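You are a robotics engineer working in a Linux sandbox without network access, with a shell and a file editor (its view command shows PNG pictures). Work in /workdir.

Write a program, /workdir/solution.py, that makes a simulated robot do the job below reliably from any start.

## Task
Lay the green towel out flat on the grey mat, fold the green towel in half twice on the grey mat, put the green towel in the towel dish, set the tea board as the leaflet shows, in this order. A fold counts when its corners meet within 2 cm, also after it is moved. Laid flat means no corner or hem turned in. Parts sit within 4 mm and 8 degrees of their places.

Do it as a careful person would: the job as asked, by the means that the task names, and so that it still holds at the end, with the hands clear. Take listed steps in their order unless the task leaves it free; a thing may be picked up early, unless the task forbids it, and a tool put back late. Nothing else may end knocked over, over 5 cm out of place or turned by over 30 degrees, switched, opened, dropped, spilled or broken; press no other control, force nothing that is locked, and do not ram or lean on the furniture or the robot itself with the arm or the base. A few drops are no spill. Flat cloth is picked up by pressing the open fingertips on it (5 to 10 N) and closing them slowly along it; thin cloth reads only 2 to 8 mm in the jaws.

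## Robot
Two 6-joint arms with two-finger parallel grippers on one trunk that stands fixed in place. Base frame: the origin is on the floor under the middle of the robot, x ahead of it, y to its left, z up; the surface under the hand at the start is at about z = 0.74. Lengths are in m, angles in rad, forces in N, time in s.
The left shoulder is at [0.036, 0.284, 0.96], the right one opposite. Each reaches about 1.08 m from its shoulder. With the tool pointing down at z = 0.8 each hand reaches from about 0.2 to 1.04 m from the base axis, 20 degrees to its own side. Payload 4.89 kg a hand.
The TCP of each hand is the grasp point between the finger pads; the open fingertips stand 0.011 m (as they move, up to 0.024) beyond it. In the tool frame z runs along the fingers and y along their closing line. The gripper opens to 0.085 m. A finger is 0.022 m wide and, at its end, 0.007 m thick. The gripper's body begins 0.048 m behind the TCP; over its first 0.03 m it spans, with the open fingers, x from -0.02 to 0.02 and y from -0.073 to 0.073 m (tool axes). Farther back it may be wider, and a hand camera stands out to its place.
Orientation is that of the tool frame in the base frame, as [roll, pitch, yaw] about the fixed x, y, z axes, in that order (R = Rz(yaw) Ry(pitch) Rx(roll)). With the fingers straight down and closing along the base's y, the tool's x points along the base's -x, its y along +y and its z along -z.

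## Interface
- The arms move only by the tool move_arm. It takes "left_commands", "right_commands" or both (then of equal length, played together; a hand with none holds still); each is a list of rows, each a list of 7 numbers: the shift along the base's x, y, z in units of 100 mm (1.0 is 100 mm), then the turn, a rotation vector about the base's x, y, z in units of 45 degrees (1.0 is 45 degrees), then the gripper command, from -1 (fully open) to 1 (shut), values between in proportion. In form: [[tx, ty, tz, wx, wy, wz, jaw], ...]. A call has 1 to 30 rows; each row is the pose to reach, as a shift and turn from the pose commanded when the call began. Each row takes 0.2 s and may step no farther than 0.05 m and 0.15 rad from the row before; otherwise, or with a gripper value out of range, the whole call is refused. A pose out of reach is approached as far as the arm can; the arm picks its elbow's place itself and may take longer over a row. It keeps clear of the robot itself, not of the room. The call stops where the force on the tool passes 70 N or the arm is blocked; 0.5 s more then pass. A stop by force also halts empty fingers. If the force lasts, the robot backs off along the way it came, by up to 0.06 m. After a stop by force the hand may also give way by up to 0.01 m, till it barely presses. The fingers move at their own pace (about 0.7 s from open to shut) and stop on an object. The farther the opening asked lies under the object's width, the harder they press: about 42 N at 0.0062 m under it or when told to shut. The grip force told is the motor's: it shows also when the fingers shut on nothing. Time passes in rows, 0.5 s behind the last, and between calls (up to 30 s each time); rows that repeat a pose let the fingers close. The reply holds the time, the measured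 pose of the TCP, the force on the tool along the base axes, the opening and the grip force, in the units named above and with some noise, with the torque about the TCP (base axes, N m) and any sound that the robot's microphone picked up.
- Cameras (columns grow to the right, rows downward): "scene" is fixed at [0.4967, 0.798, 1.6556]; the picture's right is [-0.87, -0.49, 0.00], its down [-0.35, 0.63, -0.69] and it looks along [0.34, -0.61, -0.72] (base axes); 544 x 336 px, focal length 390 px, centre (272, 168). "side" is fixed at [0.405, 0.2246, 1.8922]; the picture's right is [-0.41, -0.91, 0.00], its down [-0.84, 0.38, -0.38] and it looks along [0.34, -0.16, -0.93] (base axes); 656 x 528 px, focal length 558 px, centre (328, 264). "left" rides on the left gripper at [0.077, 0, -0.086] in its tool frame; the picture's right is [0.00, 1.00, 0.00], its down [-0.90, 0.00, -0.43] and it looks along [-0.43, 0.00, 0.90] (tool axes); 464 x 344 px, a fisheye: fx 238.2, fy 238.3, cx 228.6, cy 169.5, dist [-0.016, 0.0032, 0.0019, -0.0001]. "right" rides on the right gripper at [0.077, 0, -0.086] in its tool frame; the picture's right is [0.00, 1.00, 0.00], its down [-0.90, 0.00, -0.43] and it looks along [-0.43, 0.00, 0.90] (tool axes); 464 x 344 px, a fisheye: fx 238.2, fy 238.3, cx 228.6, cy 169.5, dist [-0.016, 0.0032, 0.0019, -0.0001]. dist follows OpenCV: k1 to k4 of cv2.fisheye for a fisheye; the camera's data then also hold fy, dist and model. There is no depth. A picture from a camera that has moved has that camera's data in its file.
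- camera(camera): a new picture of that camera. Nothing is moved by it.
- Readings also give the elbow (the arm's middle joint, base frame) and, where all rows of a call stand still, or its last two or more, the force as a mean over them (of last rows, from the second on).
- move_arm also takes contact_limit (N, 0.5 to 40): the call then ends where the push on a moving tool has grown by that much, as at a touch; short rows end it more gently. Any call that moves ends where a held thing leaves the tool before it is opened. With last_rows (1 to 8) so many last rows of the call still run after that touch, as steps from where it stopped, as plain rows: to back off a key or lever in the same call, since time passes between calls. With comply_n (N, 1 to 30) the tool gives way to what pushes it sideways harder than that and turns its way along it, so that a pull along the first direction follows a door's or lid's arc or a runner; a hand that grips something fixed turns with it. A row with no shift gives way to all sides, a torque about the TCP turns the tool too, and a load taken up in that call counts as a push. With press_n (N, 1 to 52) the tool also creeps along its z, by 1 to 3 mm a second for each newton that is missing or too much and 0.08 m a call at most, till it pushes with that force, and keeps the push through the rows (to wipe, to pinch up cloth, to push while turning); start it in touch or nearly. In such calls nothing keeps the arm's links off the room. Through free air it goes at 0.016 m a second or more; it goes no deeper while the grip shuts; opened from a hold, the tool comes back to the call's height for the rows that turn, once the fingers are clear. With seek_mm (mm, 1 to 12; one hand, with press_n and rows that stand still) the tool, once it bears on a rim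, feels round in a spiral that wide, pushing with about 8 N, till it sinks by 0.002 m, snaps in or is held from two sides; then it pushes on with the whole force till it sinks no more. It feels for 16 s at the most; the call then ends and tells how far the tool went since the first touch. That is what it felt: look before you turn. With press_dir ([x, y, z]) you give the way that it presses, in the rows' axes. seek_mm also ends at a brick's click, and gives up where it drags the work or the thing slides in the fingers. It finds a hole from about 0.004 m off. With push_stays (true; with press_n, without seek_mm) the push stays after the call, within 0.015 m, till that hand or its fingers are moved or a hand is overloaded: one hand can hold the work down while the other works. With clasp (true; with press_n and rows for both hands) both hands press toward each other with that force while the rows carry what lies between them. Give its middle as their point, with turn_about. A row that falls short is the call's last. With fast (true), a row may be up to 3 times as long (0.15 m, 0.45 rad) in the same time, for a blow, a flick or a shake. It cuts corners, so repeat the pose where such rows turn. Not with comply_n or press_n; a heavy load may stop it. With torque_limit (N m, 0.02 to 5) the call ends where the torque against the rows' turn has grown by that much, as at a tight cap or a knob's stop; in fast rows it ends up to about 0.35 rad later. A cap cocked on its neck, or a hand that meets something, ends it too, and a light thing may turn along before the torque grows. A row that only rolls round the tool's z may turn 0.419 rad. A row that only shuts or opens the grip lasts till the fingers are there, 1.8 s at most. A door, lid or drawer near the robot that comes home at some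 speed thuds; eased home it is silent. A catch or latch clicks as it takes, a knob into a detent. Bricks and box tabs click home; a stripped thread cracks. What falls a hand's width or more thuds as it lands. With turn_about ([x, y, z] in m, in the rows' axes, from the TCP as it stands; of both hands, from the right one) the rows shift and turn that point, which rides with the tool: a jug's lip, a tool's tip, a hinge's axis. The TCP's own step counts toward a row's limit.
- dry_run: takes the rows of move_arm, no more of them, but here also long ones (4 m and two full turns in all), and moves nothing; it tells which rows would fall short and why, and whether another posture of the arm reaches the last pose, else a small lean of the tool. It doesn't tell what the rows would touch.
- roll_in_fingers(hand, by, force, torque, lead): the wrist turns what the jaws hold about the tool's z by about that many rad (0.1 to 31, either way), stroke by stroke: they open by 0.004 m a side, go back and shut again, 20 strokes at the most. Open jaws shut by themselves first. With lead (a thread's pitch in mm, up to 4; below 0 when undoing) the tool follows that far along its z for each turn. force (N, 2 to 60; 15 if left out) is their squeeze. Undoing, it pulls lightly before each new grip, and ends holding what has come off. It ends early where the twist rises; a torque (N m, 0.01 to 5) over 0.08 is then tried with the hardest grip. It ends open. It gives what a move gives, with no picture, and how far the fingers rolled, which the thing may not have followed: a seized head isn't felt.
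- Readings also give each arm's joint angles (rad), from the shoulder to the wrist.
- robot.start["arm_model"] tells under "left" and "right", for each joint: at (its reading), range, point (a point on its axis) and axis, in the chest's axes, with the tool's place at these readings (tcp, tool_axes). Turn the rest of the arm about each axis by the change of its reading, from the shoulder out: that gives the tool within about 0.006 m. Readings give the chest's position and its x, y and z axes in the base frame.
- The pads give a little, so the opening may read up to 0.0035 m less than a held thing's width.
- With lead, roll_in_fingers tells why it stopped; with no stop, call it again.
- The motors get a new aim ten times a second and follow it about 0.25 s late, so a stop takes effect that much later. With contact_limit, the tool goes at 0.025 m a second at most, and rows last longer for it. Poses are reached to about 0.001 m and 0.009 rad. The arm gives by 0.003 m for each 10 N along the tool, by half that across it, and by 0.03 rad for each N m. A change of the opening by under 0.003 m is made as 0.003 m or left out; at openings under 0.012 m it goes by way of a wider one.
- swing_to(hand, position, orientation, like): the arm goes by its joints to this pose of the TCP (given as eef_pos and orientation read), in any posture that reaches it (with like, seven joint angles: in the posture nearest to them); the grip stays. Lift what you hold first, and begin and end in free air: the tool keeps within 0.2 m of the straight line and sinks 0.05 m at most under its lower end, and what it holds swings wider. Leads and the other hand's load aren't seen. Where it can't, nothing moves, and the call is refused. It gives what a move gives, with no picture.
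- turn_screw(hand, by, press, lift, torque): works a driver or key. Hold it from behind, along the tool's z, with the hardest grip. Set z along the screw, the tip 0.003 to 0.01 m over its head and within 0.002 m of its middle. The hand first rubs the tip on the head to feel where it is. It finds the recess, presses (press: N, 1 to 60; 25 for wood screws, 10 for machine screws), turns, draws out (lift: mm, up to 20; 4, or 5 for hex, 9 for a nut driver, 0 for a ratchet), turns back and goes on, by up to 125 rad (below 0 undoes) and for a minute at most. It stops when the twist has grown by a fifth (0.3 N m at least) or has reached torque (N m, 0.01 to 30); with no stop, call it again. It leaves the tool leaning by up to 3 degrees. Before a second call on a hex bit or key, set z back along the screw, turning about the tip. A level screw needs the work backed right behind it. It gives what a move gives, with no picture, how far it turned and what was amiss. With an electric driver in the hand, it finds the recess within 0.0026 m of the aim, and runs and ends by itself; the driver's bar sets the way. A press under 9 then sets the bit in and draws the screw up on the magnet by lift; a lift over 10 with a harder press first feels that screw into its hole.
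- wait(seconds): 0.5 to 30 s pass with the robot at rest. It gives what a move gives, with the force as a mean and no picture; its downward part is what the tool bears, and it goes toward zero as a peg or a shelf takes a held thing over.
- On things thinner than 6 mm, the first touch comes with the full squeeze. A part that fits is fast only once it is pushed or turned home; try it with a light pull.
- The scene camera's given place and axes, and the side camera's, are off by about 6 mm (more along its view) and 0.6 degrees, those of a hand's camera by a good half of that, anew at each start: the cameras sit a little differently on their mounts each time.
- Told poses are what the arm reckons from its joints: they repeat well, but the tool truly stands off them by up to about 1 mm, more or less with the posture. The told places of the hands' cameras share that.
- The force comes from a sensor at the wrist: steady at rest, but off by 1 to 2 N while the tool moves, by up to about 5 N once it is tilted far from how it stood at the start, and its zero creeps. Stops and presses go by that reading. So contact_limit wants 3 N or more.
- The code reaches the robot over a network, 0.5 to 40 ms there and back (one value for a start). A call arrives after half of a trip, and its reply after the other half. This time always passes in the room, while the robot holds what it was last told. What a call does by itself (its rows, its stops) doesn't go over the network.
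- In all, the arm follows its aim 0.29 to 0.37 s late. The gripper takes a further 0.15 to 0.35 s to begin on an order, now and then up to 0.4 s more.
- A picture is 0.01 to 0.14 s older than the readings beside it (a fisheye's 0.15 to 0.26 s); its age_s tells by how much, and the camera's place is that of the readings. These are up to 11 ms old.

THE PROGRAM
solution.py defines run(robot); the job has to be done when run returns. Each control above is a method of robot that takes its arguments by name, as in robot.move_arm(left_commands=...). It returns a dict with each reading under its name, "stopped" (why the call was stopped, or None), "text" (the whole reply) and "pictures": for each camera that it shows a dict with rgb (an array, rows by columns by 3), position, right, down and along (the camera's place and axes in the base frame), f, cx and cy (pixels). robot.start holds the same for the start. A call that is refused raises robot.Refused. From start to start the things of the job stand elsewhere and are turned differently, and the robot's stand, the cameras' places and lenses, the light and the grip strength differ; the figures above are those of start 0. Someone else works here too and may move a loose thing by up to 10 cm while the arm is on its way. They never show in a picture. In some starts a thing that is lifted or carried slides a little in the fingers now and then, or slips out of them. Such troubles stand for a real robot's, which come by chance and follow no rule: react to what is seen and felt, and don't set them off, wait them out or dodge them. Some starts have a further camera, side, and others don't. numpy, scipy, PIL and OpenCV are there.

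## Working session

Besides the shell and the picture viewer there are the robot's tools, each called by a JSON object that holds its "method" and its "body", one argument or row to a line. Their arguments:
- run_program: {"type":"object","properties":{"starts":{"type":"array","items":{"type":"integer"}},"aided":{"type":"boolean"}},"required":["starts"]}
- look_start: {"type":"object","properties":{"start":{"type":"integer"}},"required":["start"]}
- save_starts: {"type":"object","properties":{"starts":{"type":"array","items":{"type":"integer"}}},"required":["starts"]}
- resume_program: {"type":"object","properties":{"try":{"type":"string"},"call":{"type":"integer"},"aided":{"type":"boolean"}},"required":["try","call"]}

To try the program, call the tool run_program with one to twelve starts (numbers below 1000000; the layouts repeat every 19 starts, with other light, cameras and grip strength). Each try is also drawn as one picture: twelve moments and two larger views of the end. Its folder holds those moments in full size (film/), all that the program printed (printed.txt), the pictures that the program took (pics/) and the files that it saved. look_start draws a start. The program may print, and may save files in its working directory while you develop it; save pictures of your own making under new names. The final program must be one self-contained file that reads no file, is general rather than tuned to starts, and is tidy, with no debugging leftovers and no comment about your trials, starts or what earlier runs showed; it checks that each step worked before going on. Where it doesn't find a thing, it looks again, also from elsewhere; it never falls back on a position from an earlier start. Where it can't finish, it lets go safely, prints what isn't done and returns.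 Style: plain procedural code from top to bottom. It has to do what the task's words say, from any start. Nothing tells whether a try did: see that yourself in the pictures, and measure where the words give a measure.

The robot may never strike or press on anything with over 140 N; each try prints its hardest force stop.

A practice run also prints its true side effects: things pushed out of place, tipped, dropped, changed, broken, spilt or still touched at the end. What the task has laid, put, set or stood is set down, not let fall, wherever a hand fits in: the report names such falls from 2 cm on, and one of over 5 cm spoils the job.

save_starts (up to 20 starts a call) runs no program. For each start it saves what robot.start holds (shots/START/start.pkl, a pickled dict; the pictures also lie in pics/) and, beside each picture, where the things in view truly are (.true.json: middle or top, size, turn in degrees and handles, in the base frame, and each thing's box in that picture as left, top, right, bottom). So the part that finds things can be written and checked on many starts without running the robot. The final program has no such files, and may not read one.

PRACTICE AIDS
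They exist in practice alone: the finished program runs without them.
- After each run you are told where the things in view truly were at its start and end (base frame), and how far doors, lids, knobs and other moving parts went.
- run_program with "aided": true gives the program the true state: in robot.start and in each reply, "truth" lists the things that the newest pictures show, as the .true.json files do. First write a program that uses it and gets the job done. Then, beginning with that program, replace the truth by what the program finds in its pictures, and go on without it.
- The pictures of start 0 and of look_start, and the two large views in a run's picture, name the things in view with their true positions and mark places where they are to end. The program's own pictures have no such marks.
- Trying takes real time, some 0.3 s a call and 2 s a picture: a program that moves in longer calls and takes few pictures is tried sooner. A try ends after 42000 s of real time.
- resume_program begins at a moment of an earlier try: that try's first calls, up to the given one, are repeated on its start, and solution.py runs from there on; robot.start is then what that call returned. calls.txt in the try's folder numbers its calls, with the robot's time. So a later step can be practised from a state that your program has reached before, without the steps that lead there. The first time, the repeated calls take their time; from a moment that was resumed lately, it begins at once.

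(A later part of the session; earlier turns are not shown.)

```bash
cd /workdir; cat dev/fl.py
```

```text
def on_mat(x, y, z=0.0):
    """A place given from the mat's middle, with its height over the mat."""
    return S["mat"] + [x, y, TOP + z]


def survey(name=""):
    """The towel's outline as the left hand sees it from over the mat."""
    for y in (0, -0.05):
        go("left", above("left", 0.86), (on_mat(-0.11, y, 0.35), point(0, 0.1), 0.085), hold=2)
        rim = outline(shot("left", name), S["mat"])
        if rim is not None:
            return rim
    raise Trouble("the green towel does not lie on the mat")


def parking(h):
    """The waypoints that take a hand out of the other one's way."""
    return [above(h, 0.86), (on_mat(-0.3, 0.15, 0.38), point(-0.1, 0.5)) if h == "left" else (on_mat(-0.27, -0.36, 0.22), point(0.8, 0.3))]


def locate_mat():
    """Finds the mat, and learns from its edges how both hand cameras sit on their mounts."""
    move(left=above("left", 1.09), right=above("right", 1.12))
    for y in (0.35, 0.1, 0.6):
        go("left", (V(0.72, y, 1.09), point(0, 0.12), 0.085), hold=2)
        pics = [shot("left", "cal")]
        found = find_mat(pics[0], V(0.8, y))
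        if found:
            break
    else:
        raise Trouble("the grey mat was not found")
    S["mat"] = found[0]
    for side in (-1, 1):
        go("left", (on_mat(-0.04, -0.05 * side, 0.22), tool(side * 1.5)), hold=2)
        pics.append(shot("left", "cal"))
    S["fix"]["left"], S["mat"], yaw = calibrate(pics, *found)
    go("left", *parking("left"))
    pics = []
    for x, y, z, spin in ((-0.17, -0.16, 0.33, 0.7), (-0.14, -0.15, 0.2, 2.2), (-0.1, -0.2, 0.2, -0.8)):
        go("right", tips("right", on_mat(x, y, z), spin, 0.085, level=0), hold=2)
        pics.append(shot("right", "cal"))
    S["fix"]["right"] = calibrate(pics, S["mat"], yaw)[0]
    board = find_board(pics[-1], on_mat(-0.1, -0.3))
    S["edge"] = S["mat"][1] - MAT / 2 + 0.015
    if board:
        S["edge"] = max(S["edge"], board[0][1] + abs(V(np.sin(board[1]), np.cos(board[1]))) @ BOARD / 2 + 0.03)
    S["front"], S["side"] = S["mat"][0] - 0.243, S["mat"][1] - 0.68
    S["lane"] = max(min(S["mat"][1] - 0.03, 0.4), S["edge"] - 0.008 + TOWEL / 2)


def pressing(force):
    return dict(press_n=force, press_dir=[0, 0, -1])


def stand(jobs, opening, force=7, height=0.08):
    """The open fingertips are set down and levelled till both press. A job is their middle, closing direction and the tool's axes."""
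    rise = dict.fromkeys(jobs, 0.0)

    def aim(h, height=0.0):
        middle, out, R = jobs[h]
        R = turn(np.cross(UP, out), rise[h] / (opening + 0.007)) @ R
        behind = lifted(R[:, 2]) * max(0, height - 0.01) / R[2, 2]
        return over(lifted(middle, TOP + height) + behind, R, opening), R, opening

    move(**{h: [aim(h, height), aim(h, 0.025)] for h in jobs}, hold=3)
    free = {h: wrench(h) for h in jobs}
    move(**{h: [aim(h, 0.01), aim(h, 0.003)] for h in jobs}, contact_limit=6)
    for _ in range(6):
        move(**{h: (None, aim(h)[1]) for h in jobs}, hold=3, **pressing(force))
        push = {h: (wrench(h)[0] - free[h][0])[2] for h in jobs}
        share = {h: (free[h][1] - wrench(h)[1]) @ np.cross(UP, jobs[h][1]) / max(2, push[h]) / (opening / 2 + 0.0035) for h in jobs}
        log("   share", *["%s %.2f F%.1f rise%.1f z%.4f lean%.2f" % (h[0], share[h], push[h], rise[h] * 1000, fingertips(h)[2], np.arccos(-pose(h)[1][2, 2])) for h in jobs])
        if all(push[h] > 0.65 * force and abs(share[h]) < 0.55 for h in jobs):
            break
        for h in jobs:
            rise[h] -= 0.0006 * np.clip(share[h], -1, 1) * (push[h] > 0.5 * force)


def gather(hands, opening, force=7, lift=0.03, advance=None):
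    """The fingertips close slowly while they press, at first advancing, and lift the ridge of cloth that rises between them."""
    move(**{h: [(pose(h)[0] + (advance[h] * min(1, (opening - w) / 0.02) if advance else 0), None, w)
                for w in np.linspace(opening, 0, int(opening / 0.004) + 1)[1:]] for h in hands}, hold=2, **pressing(force))
    move(**{h: above(h, pose(h)[0][2] + lift) for h in hands})
    log("RESULT", {h[0]: width(h) for h in hands})


def pinch(jobs, opening, force=7, lift=0.03):
    stand(jobs, opening, force)
    gather(list(jobs), opening, force, lift)


def grip(h, middle, out, yaw, least=0.0, spare=0.02):
    """A job for pinch, with the fingers as upright as the reach allows; at its limit they are turned a little, to stay level."""
    toward = np.sign(np.sin(2 * (heading(h, middle) - yaw)))
    for skew in np.arange(0, 0.55, 0.05):
        R = upright(h, lifted(middle, TOP), yaw + toward * skew, spare=spare, least=least)
        if abs(R[2, 1]) < 1e-6:
            break
    return middle, turn(UP, toward * skew) @ out, R


def holds(h):
    return S["jaw"][h] == 0 and width(h) > 0.0005


def over_heap(h, place):
    """The tool's axes for a pinch at that place. The right hand leans so that its forearm stays over this table."""
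    if h == "left":
        return upright(h, place, heading(h, place), spare=0.03, least=0.1)
    lean = 0.15
    while lean < 0.5 and links(h, place, point(-1.1, lean))["end"][1] < S["side"] + 0.02:
        lean += 0.03
    R = point(-1.1, lean)
    while lean < 0.7 and not feasible(h, over(place, R, 0.04), R, 0.03):
        lean += 0.03
        R = point(-0.6, lean)
    return R


def lift_heap(h):
    """The hand pinches the towel well inside its rim, if it lies on that hand's part of the table."""
    place, half = (on_mat(0, -0.08), 0.33) if h == "left" else (on_mat(0.1, -0.55), 0.25)
    go(h, above(h, 1.1), (lifted(place, 1.1) + [-0.1, 0.06, 0], tool(0, 0.25), 0.085), hold=2)
    for attempt in range(9):
        mask = towel_mask(shot(h, "heap"), place, half, TOP + 0.01)
        depth = ndimage.distance_transform_edt(mask) if mask is not None else np.zeros((1, 1))
        inner = np.argwhere(depth > min(30 + 3 * attempt, max(20, depth.max() - 3)))[:, ::-1] * 0.001 + place[:2] - half
        inner = inner[inner[:, 0] > S["front"] + 0.02]
        if not len(inner):
            break
        found = lifted(inner[np.argmin(np.linalg.norm(inner - S["mat"][:2], axis=1) if h == "left" else inner @ flat(-0.45)[:2])], TOP)
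        moved, place, R = np.linalg.norm(found - place), found, over_heap(h, found)
        log("heap", h, found, moved)
        if moved < 0.03 and pose(h)[0][2] < 1.0:
            pinch({h: (place, R[:, 1], R)}, 0.04, lift=0.1)
            if width(h) > 0.0019 - 0.0001 * attempt:
                return True
            go(h, at_height(h, TOP + 0.04), (None, None, 0.04), hold=3)
        go(h, (place - 0.2 * R[:, 2] + [0, 0.01, 0], R, 0.085), hold=2)
    go(h, above(h, 1.1), *parking(h)[1:])
    return False


def pick_up(hands):
    """The hands look for the towel in that order, and it ends up hanging from the right one."""
    h = next((h for h in hands if lift_heap(h)), None)
    if h is None:
        raise Trouble("the green towel was not found or could not be picked up")
    if h == "right":
        go("right", above("right", 1.03), (on_mat(-0.01, -0.45, 0.48), point(0.3, 0.9)),
           (on_mat(-0.07, -0.22, 0.62), point(heading("right", on_mat(-0.07, -0.22)), 1.35)))
    else:
        go("left", above("left", 1.15))
        hang_from_left()
        catch_lowest("right", 0.55, 1.7)
        pass_over("right")


def withdraw(hands=HANDS):
    """The open fingers rise slowly off the towel, and the right hand makes way."""
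    move(**{h: above(h, min(pose(h)[0][2], 0.83) + 0.03) for h in hands}, step=0.01)
    move(**{h: above(h, 0.86) for h in hands})
    if "right" in hands:
        go("right", *parking("right"))


def put_down():
    """Whatever the hands still hold of the towel is lowered onto the mat and let go, and both draw back."""
    keeper = next((h for h in HANDS if holds(h) and pose(h)[0][2] > 0.82), None)
    for hands in [[h for h in HANDS if h != keeper]] + [[keeper]] * bool(keeper):
        if keeper in hands:
            go(keeper, above(keeper, 1.25), *[tips(keeper, on_mat(-0.08, -0.1, z), heading(keeper, S["mat"]), least=0.2) for z in (0.5, 0.03)])
        move(**{h: (None, None, max(0.05, S["jaw"][h])) for h in hands}, hold=3)
        withdraw(hands)
        if "left" in hands:
            go("left", *parking("left"))


def catch_lowest(h, head, lean):
    """The hand takes the lowest tip of the towel that hangs from the other. Gives the length that hung."""
    other = HANDS[h == "left"]
    for attempt in range(4):
        top, pics = fingertips(other), []
        for swing in (-0.5, 0.0, 0.5):
            go(h, (lifted(top, 1.14) - 0.16 * flat(head + swing), point(head + swing, 1.2), 0.07), hold=2 + 12 * (not pics))
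            pics.append(shot(h, "hang"))
        tip = hanging_tip(pics, top)
        if tip is None or not holds(other):
            raise Trouble("the towel fell")
        log("TIP", h[0], tip.round(3), "len %.3f" % (top[2] - tip[2]), *([(tip - S["own"][np.argmin(np.linalg.norm(S["own"] - tip, axis=1))]).round(3), "lowest", S["own"][:, 2].min()] if "own" in S else []))
        change = np.clip(top[2] + 1.11 - tip[2], 1.34, 1.55) - top[2]
        if abs(change) > 0.015:
            go(other, at_height(other, pose(other)[0][2] + change), step=0.03)
            if abs(change) > 0.09:
                continue
            tip = tip + fingertips(other) - top
        aim, slope = tip + 0.008 * UP, lean
        while slope > 1.4 and not feasible(h, aim - 0.1 * unit(point(head, slope)[:, 2] + flat(head)), point(head, slope)):
            slope -= 0.05
        R = point(head, slope)
        go(h, (aim - 0.1 * unit(R[:, 2] + flat(head)), R), (aim - 0.05 * R[:, 2],), (aim - 0.004 * R[:, 2],))
        go(h, (None, None, 0.0)); say("corner")
        if holds(h):
            return fingertips(other)[2] - tip[2]
        snap(h, "missed")
        go(h, (None, None, 0.07), (aim - 0.13 * flat(head),), hold=2)
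    raise Trouble("no corner of the hanging towel could be caught")


def hang_from_left():
    p, R = pose("right")
    high = V(S["mat"][0] - 0.13, 0.6 * S["mat"][1] + 0.01, 1.5)
    move(left=[(lifted(high, 1.3) + [0, 0.04, 0], point(0.0, 1.2, 2.5)), (high, point(0.25, 1.14, 2.85))],
         right=[(p - 0.1 * R[:, 2] - [0, 0.03, 0],), (lifted(high, 1.14) - 0.18 * flat(0.1), point(0.1, 1.2), 0.07)])


def pass_over(keeper):
    """Both hands come level with the towel slack between them, and the other one lets go."""
    apart = max(0.17, 0.8 * np.linalg.norm(pose("left")[0] - pose("right")[0])) * V(0.15, -0.99, 0)
    if keeper == "left":
        p = on_mat(-0.07, -0.06, 0.5)
        move(left=(p, point(-0.3, 1.5, 1.4)), right=(p + apart, point(0.5, 1.2)))
    else:
        p = on_mat(-0.07, -0.24, 0.58)
        move(left=(p - apart, point(0.0, 1.2, 2.0)), right=(p, point(heading("right", p), 1.35)))
    go(HANDS[keeper == "left"], (None, None, 0.07))
    if keeper == "right":
        p, R = pose("left")
        go("left", (p - 0.1 * R[:, 2],), (on_mat(-0.26, -0.05, 0.4), point(-0.3, 1.2)))


def take_diagonal():
    """Starting from the right hand's hold, the hands take the lowest tip in turn until they hold opposite corners."""
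    for _ in range(4):
        catch_lowest("left", -0.3, 2.0)
        pass_over("left")
        hang_from_left()
        if catch_lowest("right", 0.55, 1.7) > 1.17 * TOWEL:
            return
        pass_over("right")
    raise Trouble("the towel did not hang out by a corner")


def cloth_frame(along, normal, bend):
    """The tool's axes when the cloth leaves the jaws along that line, bent by that much from the fingers."""
    t = V(-np.sin(bend), 0, -np.cos(bend))
    return np.c_[along, normal, np.cross(along, normal)] @ np.c_[t, [0, 1, 0], np.cross(t, [0, 1, 0])].T


def lay_triangle():
    """The towel is laid doubled along its diagonal, its free corners away from the robot; the right hand keeps its corner."""
    (pl, Rl), (pr, Rr) = pose("left"), pose("right")
    span = np.linalg.norm(pl - pr) - 0.01
    along, ahead = flat(1.36), flat(1.36 - np.pi / 2)

    def both(forward, height, pitch, span, rise=0.0):
        p = on_mat(-0.2, -0.22, 0.06 + height) + ahead * forward
        normal = -UP * np.cos(pitch) - ahead * np.sin(pitch)
        return (p + along * span + rise * UP, cloth_frame(-along, -normal, 1.75)), (p, cloth_frame(along, normal, 1.7))

    left, right = both(0.24, 0.26, 0.15, span)
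    ways = dict(left=[], right=[])
    for t in (0.25, 0.5, 0.75, 1.0):
        middle = (pl + pr) / 2 * (1 - t) + (left[0] + right[0]) / 2 * t
        half = unit(unit(pl - pr) * (1 - t) + along * t) * span / 2
        ways["left"].append((middle + half, between("left", (pl, Rl, 0), (*left, 0), t)[1]))
        ways["right"].append((middle - half, between("right", (pr, Rr, 0), (*right, 0), t)[1]))
    move(**ways)
    way = [both(*w, span + 0.02, rise) for *w, rise in
           ((0.24, 0.19, 0.35, 0), (0.17, 0.13, 0.55, 0), (0.02, 0.01, 0.85, 0.03), (0, 0, 0.85, 0.04))]
    move(left=[w[0] for w in way], right=[w[1] for w in way], step=0.03); say("triangle")
    p, R = pose("left")
    go("left", (p - 0.03 * along,), (None, None, 0.05), (None,), (None,), (p - 0.05 * R[:, 2] + 0.06 * UP,))


def take_apex():
    """The left hand pinches the upper one of the triangle's two free corners."""
    for attempt in range(3):
        apex = max(vertices(survey("triangle")), key=lambda v: v["p"] @ flat(1.36 - np.pi / 2), default=None)
        if apex is None or not holds("right"):
            break
        hem = -apex["before"]
        inward = np.cross(UP, hem)
        middle = apex["p"] - hem * (0.018 + 0.008 * attempt) + inward * (0.031 + 0.004 * attempt)
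        yaw = angle(hem) if hem[1] > -0.3 else angle(-hem)
        pinch({"left": grip("left", middle, inward, yaw)}, 0.04)
        if holds("left"):
            return
    raise Trouble("the towel's free corner could not be pinched")


def lay_sheet():
    """The towel, held by two neighbouring corners, is set down at its far hem and laid toward the robot.

    The held hem is let go beyond the table's edge, where it hangs out straight.
    """
    far = V(S["front"] + TOWEL - 0.04, S["lane"] - TOWEL / 2 + 0.03, TOP)

    def both(back, height, span):
        t = np.clip((0.3 - height) / 0.28, 0, 1)
        p = far + [-back, 0, height]
        return {"left": (p + [0, span, 0.004 * t], tool(np.pi / 2, 0.35 + 0.3 * t)),
                "right": (p + [0.01 * t, 0, 0], point(0.68, 1.3 - 0.6 * min(1, 1.3 * t), -2.05 + 0.45 * t))}

    def apart():
        return np.linalg.norm((pose("left")[0] - pose("right")[0])[:2])

    move(**{h: [above(h, 1.0), w] for h, w in both(0.05, 0.35, min(TOWEL - 0.06, apart())).items()})
    go("left", (pose("left")[0] + [0, 0.06, 0],), contact_limit=3.5, step=0.02); say("stretched")
    span = apart() - 0.006
    log("span", span, far)
    move(**both(0, 0.325, span), step=0.02, hold=7)
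    snap("left", "sheet")
    way = [both(back, height, span) for back, height in ((0.005, 0.295), (0.11, 0.19), (0.21, 0.09), (0.275, 0.04), (0.318, 0.005))]
    move(**{h: [w[h] for w in way] for h in HANDS}, step=0.025); say("laid")
    snap("left", "laid")
    move(**{h: (None, None, 0.04) for h in HANDS}, hold=4)
    move(**{h: [(pose(h)[0] - 0.05 * pose(h)[1][:, 2],)] for h in HANDS}, step=0.015)
    move(left=above("left", 0.95), right=parking("right"))


def walk_on():
    """Tugs at the two far corners in turn draw the towel onto the mat and smooth it. Gives its corners."""
    goals = {k: V(S["mat"][0] + 0.128, S["lane"] + side * TOWEL / 2, 0) for k, side in ((1, -1), (2, 1))}
    for _ in range(14):
        rim = survey("walk")
        tops = extremes(rim)
        if np.linalg.norm(tops[1] - tops[2]) < 0.8 * TOWEL or min(tops[1][0], tops[2][0]) < S["front"] + 0.13:
            raise Trouble("the towel did not come down spread out")
        lag = {k: goals[k][0] - tops[k][0] for k in goals}
        k = max(lag, key=lag.get)
        if lag[k] < 0.009:
            break
        drift = (goals[1] + goals[2] - tops[1] - tops[2])[1] / 2
        stroke = min(lag[k] + 0.004, lag[k] - lag[3 - k] + 0.032, 0.065)
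        side = 2 * k - 3
        way = V(stroke, side * 0.25 * stroke + np.clip(drift, -0.25 * stroke, 0.25 * stroke), 0)
        log("   walk", k, "lag %.3f %.3f" % (lag[1], lag[2]), "hem %.3f" % np.linalg.norm(tops[1] - tops[2]), way.round(3))
        tug(tops[k] - [0.03, side * 0.043, 0], way)
    corners, sides, blunt = measure(rim)
    log("FLAT", sides.round(3), "blunt %.3f" % blunt, (corners.mean(0) - S["mat"]).round(3), angle(corners[1] - corners[0]).round(2))
    if sides.min() < TOWEL - 0.014 or blunt > 0.014 or abs(corners - S["mat"]).max() > MAT / 2 + 0.008:
        raise Trouble("the towel does not lie flat on the mat")
    return corners


def tug(start, way, force=11, opening=0.04):
    """The left hand's parted fingertips press on the cloth and slide it along."""
    down = dict(press_n=force, press_dir=[0, 0, -1])
    R = upright("left", lifted(start + way, TOP), 0.0, spare=0.02)
    go("left", *[resting(lifted(start, TOP + z), R, opening) for z in (0.07, 0.015)], hold=1)
    go("left", resting(lifted(start, TOP + 0.003), R, opening), step=0.008)
    go("left", (None,), hold=2, **down)
    go("left", (pose("left")[0] + way,), step=min(0.01, np.linalg.norm(way) / 2.9), hold=1, **down)


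def measure(rim):
    """The corners of an outline's rectangle, its two sides, and how far the outline keeps from the worst corner."""
    corners = box(rim)
    return corners, np.linalg.norm(corners[[1, 3]] - corners[0], axis=1), max(np.linalg.norm(rim - c[:2], axis=1).min() for c in corners)
```

```bash
cd /workdir; cat dev/f5.py; cat dev/dbg.py dev/e11.py dev/e21.py; cat dev/off.py dev/state.py
```

```text
def folded(rim, size, slack, bluntness):
    """The corners of the towel's outline, which has that size and sharp corners if its layers lie on each other."""
    if rim is None:
        raise Trouble("the towel is not where it was laid")
    corners, sides, blunt = measure(rim)
    log("FOLDED", sides.round(3), "blunt %.3f" % blunt, corners.mean(0).round(3))
    if abs(sides - size).sum() > slack or blunt > bluntness:
        raise Trouble("the corners of the folded towel do not meet")
    return corners


def fold_one(corners):
    """Both hands lift the towel by its middle line and lay it down doubled, with the crease toward the robot."""
    ends = {"right": (corners[0] + corners[1]) / 2, "left": (corners[2] + corners[3]) / 2}
    across, least = unit(ends["left"] - ends["right"]), {"left": 0.0, "right": 0.55}
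    ends = {h: ends[h] + 0.016 * k * across for h, k in zip(HANDS, (-1, 1))}
    pinch({h: grip(h, ends[h], np.cross(across, UP), angle(-across), least[h]) for h in HANDS}, 0.04)
    if not all(map(holds, HANDS)):
        raise Trouble("the towel's middle line could not be pinched")
    half = np.linalg.norm(ends["left"] - ends["right"]) / 2

    def both(way, opening=0.0):
        return {h: [tips(h, V(S["mat"][0] + x, S["lane"] + k * half, TOP + z), -np.pi / 2, opening, least=least[h]) for x, z in way]
                for h, k in zip(HANDS, (1, -1))}

    move(**both([(-0.03, 0.12), (0.0, 0.175), (0.035, 0.17)]), step=0.03, hold=4)
    snap("left", "hung")
    move(**both([(0.035, 0.152), (0.015, 0.138), (-0.06, 0.13), (-0.115, 0.075), (-0.16, 0.025), (-0.178, 0.008)]), step=0.025, hold=1)
    snap("left", "placed")
    move(**both([(-0.178, 0.009)], 0.02), hold=3)
    move(**both([(-0.19, 0.012)], 0.04), hold=2)
    snap("left", "opened")
    withdraw()


def bare_margin(corners):
    """The upper layer is drawn toward the crease until a strip of the lower one is bare. Gives the middle of the lower hem."""
    across = unit(corners[3] + corners[2] - corners[1] - corners[0])
    ahead = np.cross(across, UP)
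    hem, crease = (corners[1] + corners[2]) / 2, (corners[0] + corners[3]) / 2
    for attempt in range(6):
        view = turn(UP, angle(ahead) + 0.6) @ tool(np.pi, 0.45, np.pi)
        go("left", above("left", 0.84), (lifted(hem, TOP + 0.08) - 0.02 * ahead, view, 0.085), (lifted(hem, TOP + 0.04) - 0.02 * ahead,), hold=2)
        end, bare, slant = hem_lines(shot("left", "margin"), hem, ahead)
        hem = hem + end * ahead
        if bare > 0.008 - 0.0002 * attempt:
            return hem
        go("left", above("left", 0.84))
        tug(crease + 0.028 * ahead, min(bare - 0.0115, -0.0055) * ahead, force=7 + attempt, opening=0.07)
    raise Trouble("the lower layer's hem could not be bared")


def fold_two(corners, hem):
    """The hands pinch the middle of the crease and of the lower hem, and turn the hanging towel by a quarter.

    They draw it over the table's edge, which combs its layers together, back onto the mat.
    """
    across = unit(corners[3] + corners[2] - corners[1] - corners[0])
    ahead = np.cross(across, UP)
    R = tool(angle(ahead), -0.5, angle(ahead))
    go("left", resting(lifted(hem, TOP + 0.14) + 0.02 * ahead, tool(angle(ahead), -0.25, angle(ahead)), 0.085), resting(lifted(hem, TOP + 0.03), R, 0.085), hold=2)
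    ends = {"left": hem + (hem_lines(shot("left", "hem"), hem, ahead)[0] - 0.0015) * ahead, "right": (corners[0] + corners[3]) / 2 + 0.011 * ahead}
    go("left", (lifted(hem, TOP + 0.14) + 0.02 * ahead + 0.03 * across, tool(angle(ahead), -0.25, angle(ahead)), 0.04))
    go("right", resting(lifted(ends["right"], TOP + 0.075) - 0.03 * ahead - 0.1 * across, grip("right", ends["right"], across, angle(ahead), spare=0.014)[2], 0.04))
    stand({"right": grip("right", ends["right"], across, angle(ahead), spare=0.014)}, 0.04, height=0.05)
    for hands in (HANDS, ["left"], ["left"], ["left"]):
        stand({"left": (ends["left"], across, R)}, 0.04)
        move(**{h: (None,) for h in hands}, hold=2, **pressing(7))
        snap("left", "stood")
        gather(hands, 0.04, lift=0.006)
        if holds("left"):
            break
        ends["left"] = ends["left"] - 0.0015 * ahead
    move(**{h: above(h, pose(h)[0][2] + 0.024) for h in HANDS})
    snap("left", "lifted")
    if not all(map(holds, HANDS)):
        raise Trouble("the folded towel's middle line could not be pinched")
    half, middle = np.linalg.norm(ends["left"] - ends["right"]) / 2 - 0.001, (ends["left"] + ends["right"]) / 2

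    def both(way, opening=0.0):
        return {"left": [resting(lifted(p, TOP + z) + half * flat(yaw), tool(yaw, -0.5, yaw), opening) for p, z, yaw in way],
                "right": [tips("right", lifted(p, TOP + z) - half * flat(yaw), yaw, opening) for p, z, yaw in way]}

    def at(*way):
        return [(V(S["mat"][0] + x, S["edge"] + 0.012 + half, 0), z, np.pi / 2) for x, z in way]

    goal = at((-0.13, 0))[0][0]
    move(**both([(middle + (goal - middle) * shift, z, angle(ahead) * (1 - t) + np.pi / 2 * t) for shift, z, t in
                 ((0.1, 0.075, 0), (0.5, 0.125, 0.1), (0.9, 0.175, 0.3), (1, 0.175, 0.5), (1, 0.175, 0.75), (1, 0.175, 1))]), step=0.03, spin=0.1)
    if not all(map(holds, HANDS)):
        raise Trouble("the towel slipped out of the fingers")
    move(**both(at((-0.29, 0.17), (-0.3, 0.1))), step=0.04, hold=2)
    snap("left", "hung")
    move(**both(at((-0.19, 0.095), (-0.115, 0.055), (-0.065, 0.018), (-0.05, 0.008))), step=0.025, hold=1)
    snap("left", "placed")
    move(**both(at((-0.04, 0.01)), 0.024), hold=4)
    withdraw()


def locate_dish():
    """The dish's middle and its axes, as the left hand sees them."""
    for x, y, z in ((0, -0.3, 0.28), (-0.05, -0.25, 0.35), (-0.05, -0.1, 0.4)):
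        go("left", (on_mat(x, y, z), tool(0, 0.3, -0.2), 0.085), hold=2)
        found = find_dish(shot("left", "dishlook"), on_mat(x + 0.05, y))
        if found:
            S["dish"] = found[0], turn(UP, found[1])
            return
    raise Trouble("the towel dish was not found")


def carry(corners):
    """Each hand straddles a near corner of the folded towel. They set its crease down at the dish's far side and lay it in."""
    across = unit(corners[3] - corners[0])
    ahead = np.cross(across, UP)
    sides = {"left": 1, "right": -1}
    inward = {h: unit(ahead - k * across) for h, k in sides.items()}
    ends = {"left": corners[3] + 0.028 * inward["left"], "right": corners[0] + 0.026 * inward["right"]}
    for h in ("right", "left"):
        stand({h: grip(h, ends[h], np.cross(UP, inward[h]), angle(inward[h]), spare=0.012)}, 0.084)
        gather([h], 0.084, lift=0.004, advance={h: 0.005 * inward[h]})
        ends[h] = ends[h] + 0.005 * inward[h]
        if h == "right":
            go(h, resting(lifted(ends[h], TOP + 0.008), tool(angle(inward[h]), 0.25, np.pi / 2)))
    snap("left", "lifted")
    if not all(map(holds, HANDS)):
        raise Trouble("the folded towel could not be pinched")
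    middle = (corners[0] + corners[3]) / 2 + 0.022 * ahead
    dish, frame = S["dish"]
    held = {h: frame @ turn(UP, -angle(ahead)) @ (ends[h] - middle) for h in HANDS}

    def both(way, opening=0.0):
        return {h: [tips(h, lifted(p, TOP + z) + held[h], angle(frame[:, 0]) - k * np.pi / 4, opening, level=0.3, least=0.2) for p, z in way] for h, k in sides.items()}

    def at(*way):
        return [(dish + frame @ [x, 0.008, 0], z) for x, z in way]

    move(**both([(middle + 0.06 * ahead, 0.1), (middle + 0.11 * ahead, 0.175)] + at((0.075, 0.175), (0.075, 0.14))), step=0.025, hold=2)
    snap("left", "carried")
    move(**both(at((0.065, 0.12), (0.01, 0.07), (-0.04, 0.022), (-0.06, 0.008))), step=0.018, hold=1)
    snap("left", "dish_placed")
    move(**{h: (None, None, 0.035) for h in HANDS}, hold=4)
    withdraw()
    go("left", (lifted(dish, 0.94) + [-0.04, 0.04, 0], tool(0, 0.35, -0.3), 0.085), hold=2)
    corners = folded(outline(shot("left", "dish"), dish, TOP + 0.008, 0.2), TOWEL / 2, 0.021, 0.02)
    if abs((corners - dish) @ frame).max() > DISH / 2 + 0.005:
        raise Trouble("the towel does not lie inside the dish")


def put_towel_away(hands):
    """Lays the towel out, folds it twice and puts it in the dish."""
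    pick_up(hands)
    take_diagonal()
    lay_triangle()
    take_apex()
    lay_sheet()
    fold_one(walk_on())
    hem = bare_margin(folded(survey("one"), (TOWEL / 2, TOWEL), 0.013, 0.012))
    fold_two(box(survey("staggered")), hem)
    locate_dish()
    carry(folded(survey("two"), TOWEL / 2, 0.017, 0.02))

import pickle as _pk, time as _time
_N = [0]
_T0 = _time.time()
def log(*a):
    with open("log.txt", "a") as f: print(*a, file=f)

def truth(name, r=None):
    r = r or S["now"]
    return [x for x in (r.get("truth") or []) if x["name"] == name]

def shot(cam, name=""):
    r = S["robot"].camera(camera=cam)
    if cam not in r["pictures"]: return
    raw = r["pictures"][cam]
    p = corrected(raw, S["fix"].get(cam, np.zeros(6))); p["truth"] = r.get("truth"); p["tcp"] = {h: pose(h) for h in HANDS}; p["fix"] = S["fix"].get(cam); p["mat"] = S.get("mat")
    _N[0] += 1
    _pk.dump(p, open(f"k{_N[0]:03d}_{cam}_{name}.pkl", "wb"))
    t = truth("green towel", r)
    if t:
        o = S["own"] = np.array(t[0]["own_corners"])
        log("   towel", name, "open", t[0].get("lies_open"), "own", t[0].get("own_corners"), "top", t[0].get("top_z"), "spread %.3f" % np.linalg.norm(o[:, None] - o, axis=-1).max(), "k%d" % _N[0])
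    return p
snap = shot

def say(tag, r=None):
    r = r or S["now"]
    extra = [l for l in r["text"].split("\n") if not l.startswith(("left_", "right_", "time_s", "chest", "stopped")) and "joints allow" not in l]
    log(tag, "t=%.1f" % r["time_s"], "wall=%.0f" % (_time.time() - _T0), (r["stopped"] or "")[:60], *[f"| {h[0]} {r[h+'_eef_pos']} F{r[h+'_wrist_force']} w={r[h+'_gripper_width']}" for h in HANDS], *extra)

def which():
    sig = {0:0.5228,1:0.5703,2:0.6114,3:0.6881,4:0.6177,5:0.5573,6:0.5538,7:0.6676,8:0.5516,9:0.6831,10:0.5944,11:0.6646,12:0.6473,13:0.6341,14:0.5341,15:0.5735,16:0.5489,17:0.6543,18:0.5749}
    return min(sig, key=lambda k: abs(sig[k] - S["robot"].start["left_eef_pos"][0]))

def compare(pic, kind, place, spout=None):
    name = {'teapot': 'clay teapot', 'strainer': 'tea strainer', 'lid': 'teapot lid', 'cup': 'tasting cup'}.get(kind, 'tea board')
    ts = [t for t in (pic.get("truth") or []) if t["name"] == name]
    if place is None or not ts: return log("   true", kind, place, "-")
    if name == 'tea board':
        t = ts[0]; a = np.radians(t["yaw"])
        ts = [dict(t, centre=V(*t["centre"]) + u * flat(a) + v * flat(a + np.pi / 2)) for u, v in ((0, .0355), (-.061, -.041), (0, -.041), (.061, -.041))]
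    t = min(ts, key=lambda t: np.linalg.norm((V(*t["centre"]) - place)[:2]))
    log("   true", kind, "error", ((place - t["centre"])[:2] * 1000).round(1), "foot", t["foot_top_z"][0], "tilt", t["tilt"], "yaw", t["yaw"],
        "spout error %.1f" % np.degrees(wrap(spout - np.radians(t["yaw"] + 180))) if kind == "teapot" and spout is not None else "")

def run(robot):
    begin(robot)
    try:
        locate_mat()
        for attempt in range(2):
            try:
                put_towel_away(HANDS if attempt else HANDS[::-1])
                break
            except Trouble as e:
                log("TROUBLE", e); print("again", e)
                put_down()
    except Trouble as e:
        log("TROUBLE", e); print("trouble", e)

def run(robot):
    begin(robot)
    try:
        locate_mat()
        go("left", (on_mat(-0.3, 0.15, 0.38), point(-0.1, 0.5)))
        go("right", above("right", 0.95), (on_mat(-0.06, -0.47, 0.28), facing(np.pi, 0.05), 0.085), hold=2)
        d = find_dish(shot("right", "dish"), on_mat(0.05, -0.3))
        S["dish"] = d[0], turn(UP, d[1])
        set_board()
        go("right", above("right", 0.95), (on_mat(-0.06, -0.4, 0.24), facing(np.pi, 0.05), 0.085), hold=2)
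        p = shot("right", "end"); say("end")
    except Trouble as e:
        log("TROUBLE", e); print("trouble", e)
import sys, pickle, glob, json
sys.path.insert(0,'/workdir'); sys.path.insert(0,'/workdir/dev')
from lib import *
from montage import montage
class FR: pass
def load_start(i):
    r=FR(); r.start=pickle.load(open(f'/workdir/shots/{i}/start.pkl','rb')); begin(r); return r.start
def tri(obs):
    A=np.zeros((3,3)); b=np.zeros(3)
    for pic,uv in obs:
        d=rays(pic,uv); M=np.eye(3)-np.outer(d,d); A+=M; b+=M@pic['position']
    return np.linalg.solve(A,b)
def L(f): return pickle.load(open(f,'rb'))
def bgr(p): return np.ascontiguousarray(p['rgb'][...,::-1])
def T(p,name): return [t for t in (p.get('truth') or []) if t['name']==name]
def topview(p,x0,x1,y0,y1,res=0.001,z=0.742):
    X,Y=np.meshgrid(np.arange(x1,x0,-res),np.arange(y1,y0,-res),indexing='ij')
    uv=project(p,np.stack([X,Y,np.full_like(X,z)],-1)).astype(np.float32)
    return cv2.remap(bgr(p),uv[...,0],uv[...,1],cv2.INTER_CUBIC)
def marked(p):
    im=bgr(p).copy()
    for t in T(p,'green towel'):
        for c in t['own_corners']: cv2.circle(im,tuple(project(p,c).astype(int)),4,(0,0,255),1)
    return im
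def top(p,my,res=0.001):
    q=dict(p); q['rgb']=marked(p)[...,::-1]
    return topview(q,0.56,1.08,my-0.26,my+0.26,res)
MY={i:0.37 for i in range(19)}; MY.update({6:.27,8:.27,7:.47,12:.47,9:.42,17:.42,16:.32})
log=lambda *a:print(*a)
exec(open('/workdir/dev/see.py').read())
def show(p,my,res=0.0014,half=0.28,z=0.742,cx=0.81):
    """top view (x up, y left) with outline, vertices (yellow) and true corners (red)"""
    im=topview(p,cx-half,cx+half,my-half,my+half,res,z)
    px=lambda q:(int(round((my+half-q[1])/res)),int(round((cx+half-q[0])/res)))
    try:
        rim=outline(p,(cx,my),z)
        for v in vertices(rim):
            cv2.circle(im,px(v['p']),2,(0,255,255),-1); cv2.putText(im,'%d'%np.degrees(v['angle']),px(v['p']+[.005,-.005,0]),0,0.35,(0,255,255),1)
        cv2.putText(im,'%.3f'%(cv2.contourArea(rim.astype(np.float32))/0.09),(3,im.shape[0]-6),0,0.5,(255,255,255),1)
    except Exception as e: print(e)
    for t in T(p,'green towel'):
        for c in t['own_corners']: cv2.circle(im,px(c),4,(0,0,255) if c[2]<0.752 else (255,0,255),1)
    return im
def crop(p,size=300):
    im=marked(p); t=T(p,'green towel')
    if t:
        uv=project(p,np.array(t[0]['own_corners'])); c=(uv.min(0)+uv.max(0))/2; h=max(60,(uv.max(0)-uv.min(0)).max()*0.7); k=size/2/h
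        im=cv2.warpAffine(im,np.array([[k,0,size/2-c[0]*k],[0,k,size/2-c[1]*k]]),(size,size),flags=cv2.INTER_CUBIC)
    return im
def K(run,s,name): return [L(f) for f in sorted(glob.glob(f'/workdir/runs/{run}_start{s}/k*{name}.pkl'))]
"""state.py RUN STARTS... : prints code that restores the calibration of these tries"""
import sys, pickle, glob, re, numpy as np
run=sys.argv[1]; out={}
for s in sys.argv[2:]:
    d=f'/workdir/runs/{run}_start{s}'; st={}
    for h in ('left','right'):
        p=pickle.load(open(sorted(glob.glob(d+f'/k*_{h}_*.pkl'))[-1],'rb')); st[h]=p['fix'].round(5).tolist(); st['mat']=p['mat'].round(4).tolist()
    m=re.search(r'^board \[\s*(\S+)\s+(\S+).*\] (\S+) (\S+)',open(d+'/log.txt').read(),re.M)
    y,a=float(m[2]),float(m[3]); st['edge']=round(float(max(st['mat'][1]-.195,y+abs(np.sin(a))*.088+abs(np.cos(a))*.069+.03)),3)
    st['sig']=[t for f in sorted(glob.glob(d+'/k*.pkl')) for t in (pickle.load(open(f,'rb'))['truth'] or []) if t['name']=='tea board'][0]; st['sig']=st['sig'].get('centre') or st['sig'].get('middle')
    out[int(s)]=st
print('_STATE =',out)
print('''def restore():
    t = truth("tea board", S["robot"].camera(camera="scene"))[0]; n = min(_STATE, key=lambda k: np.linalg.norm(V(*_STATE[k]["sig"]) - (t.get("centre") or t.get("middle")))); log("start", n); S["n"] = n
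    st = _STATE[n]; S["front"] = st["mat"][0] - 0.243; S["lane"] = max(st["mat"][1] - 0.03, st["edge"] + TOWEL / 2); S["mat"] = V(*st["mat"]); S["edge"] = st["edge"]; S["fix"] = {h: V(*st[h]) for h in HANDS}
''')
```

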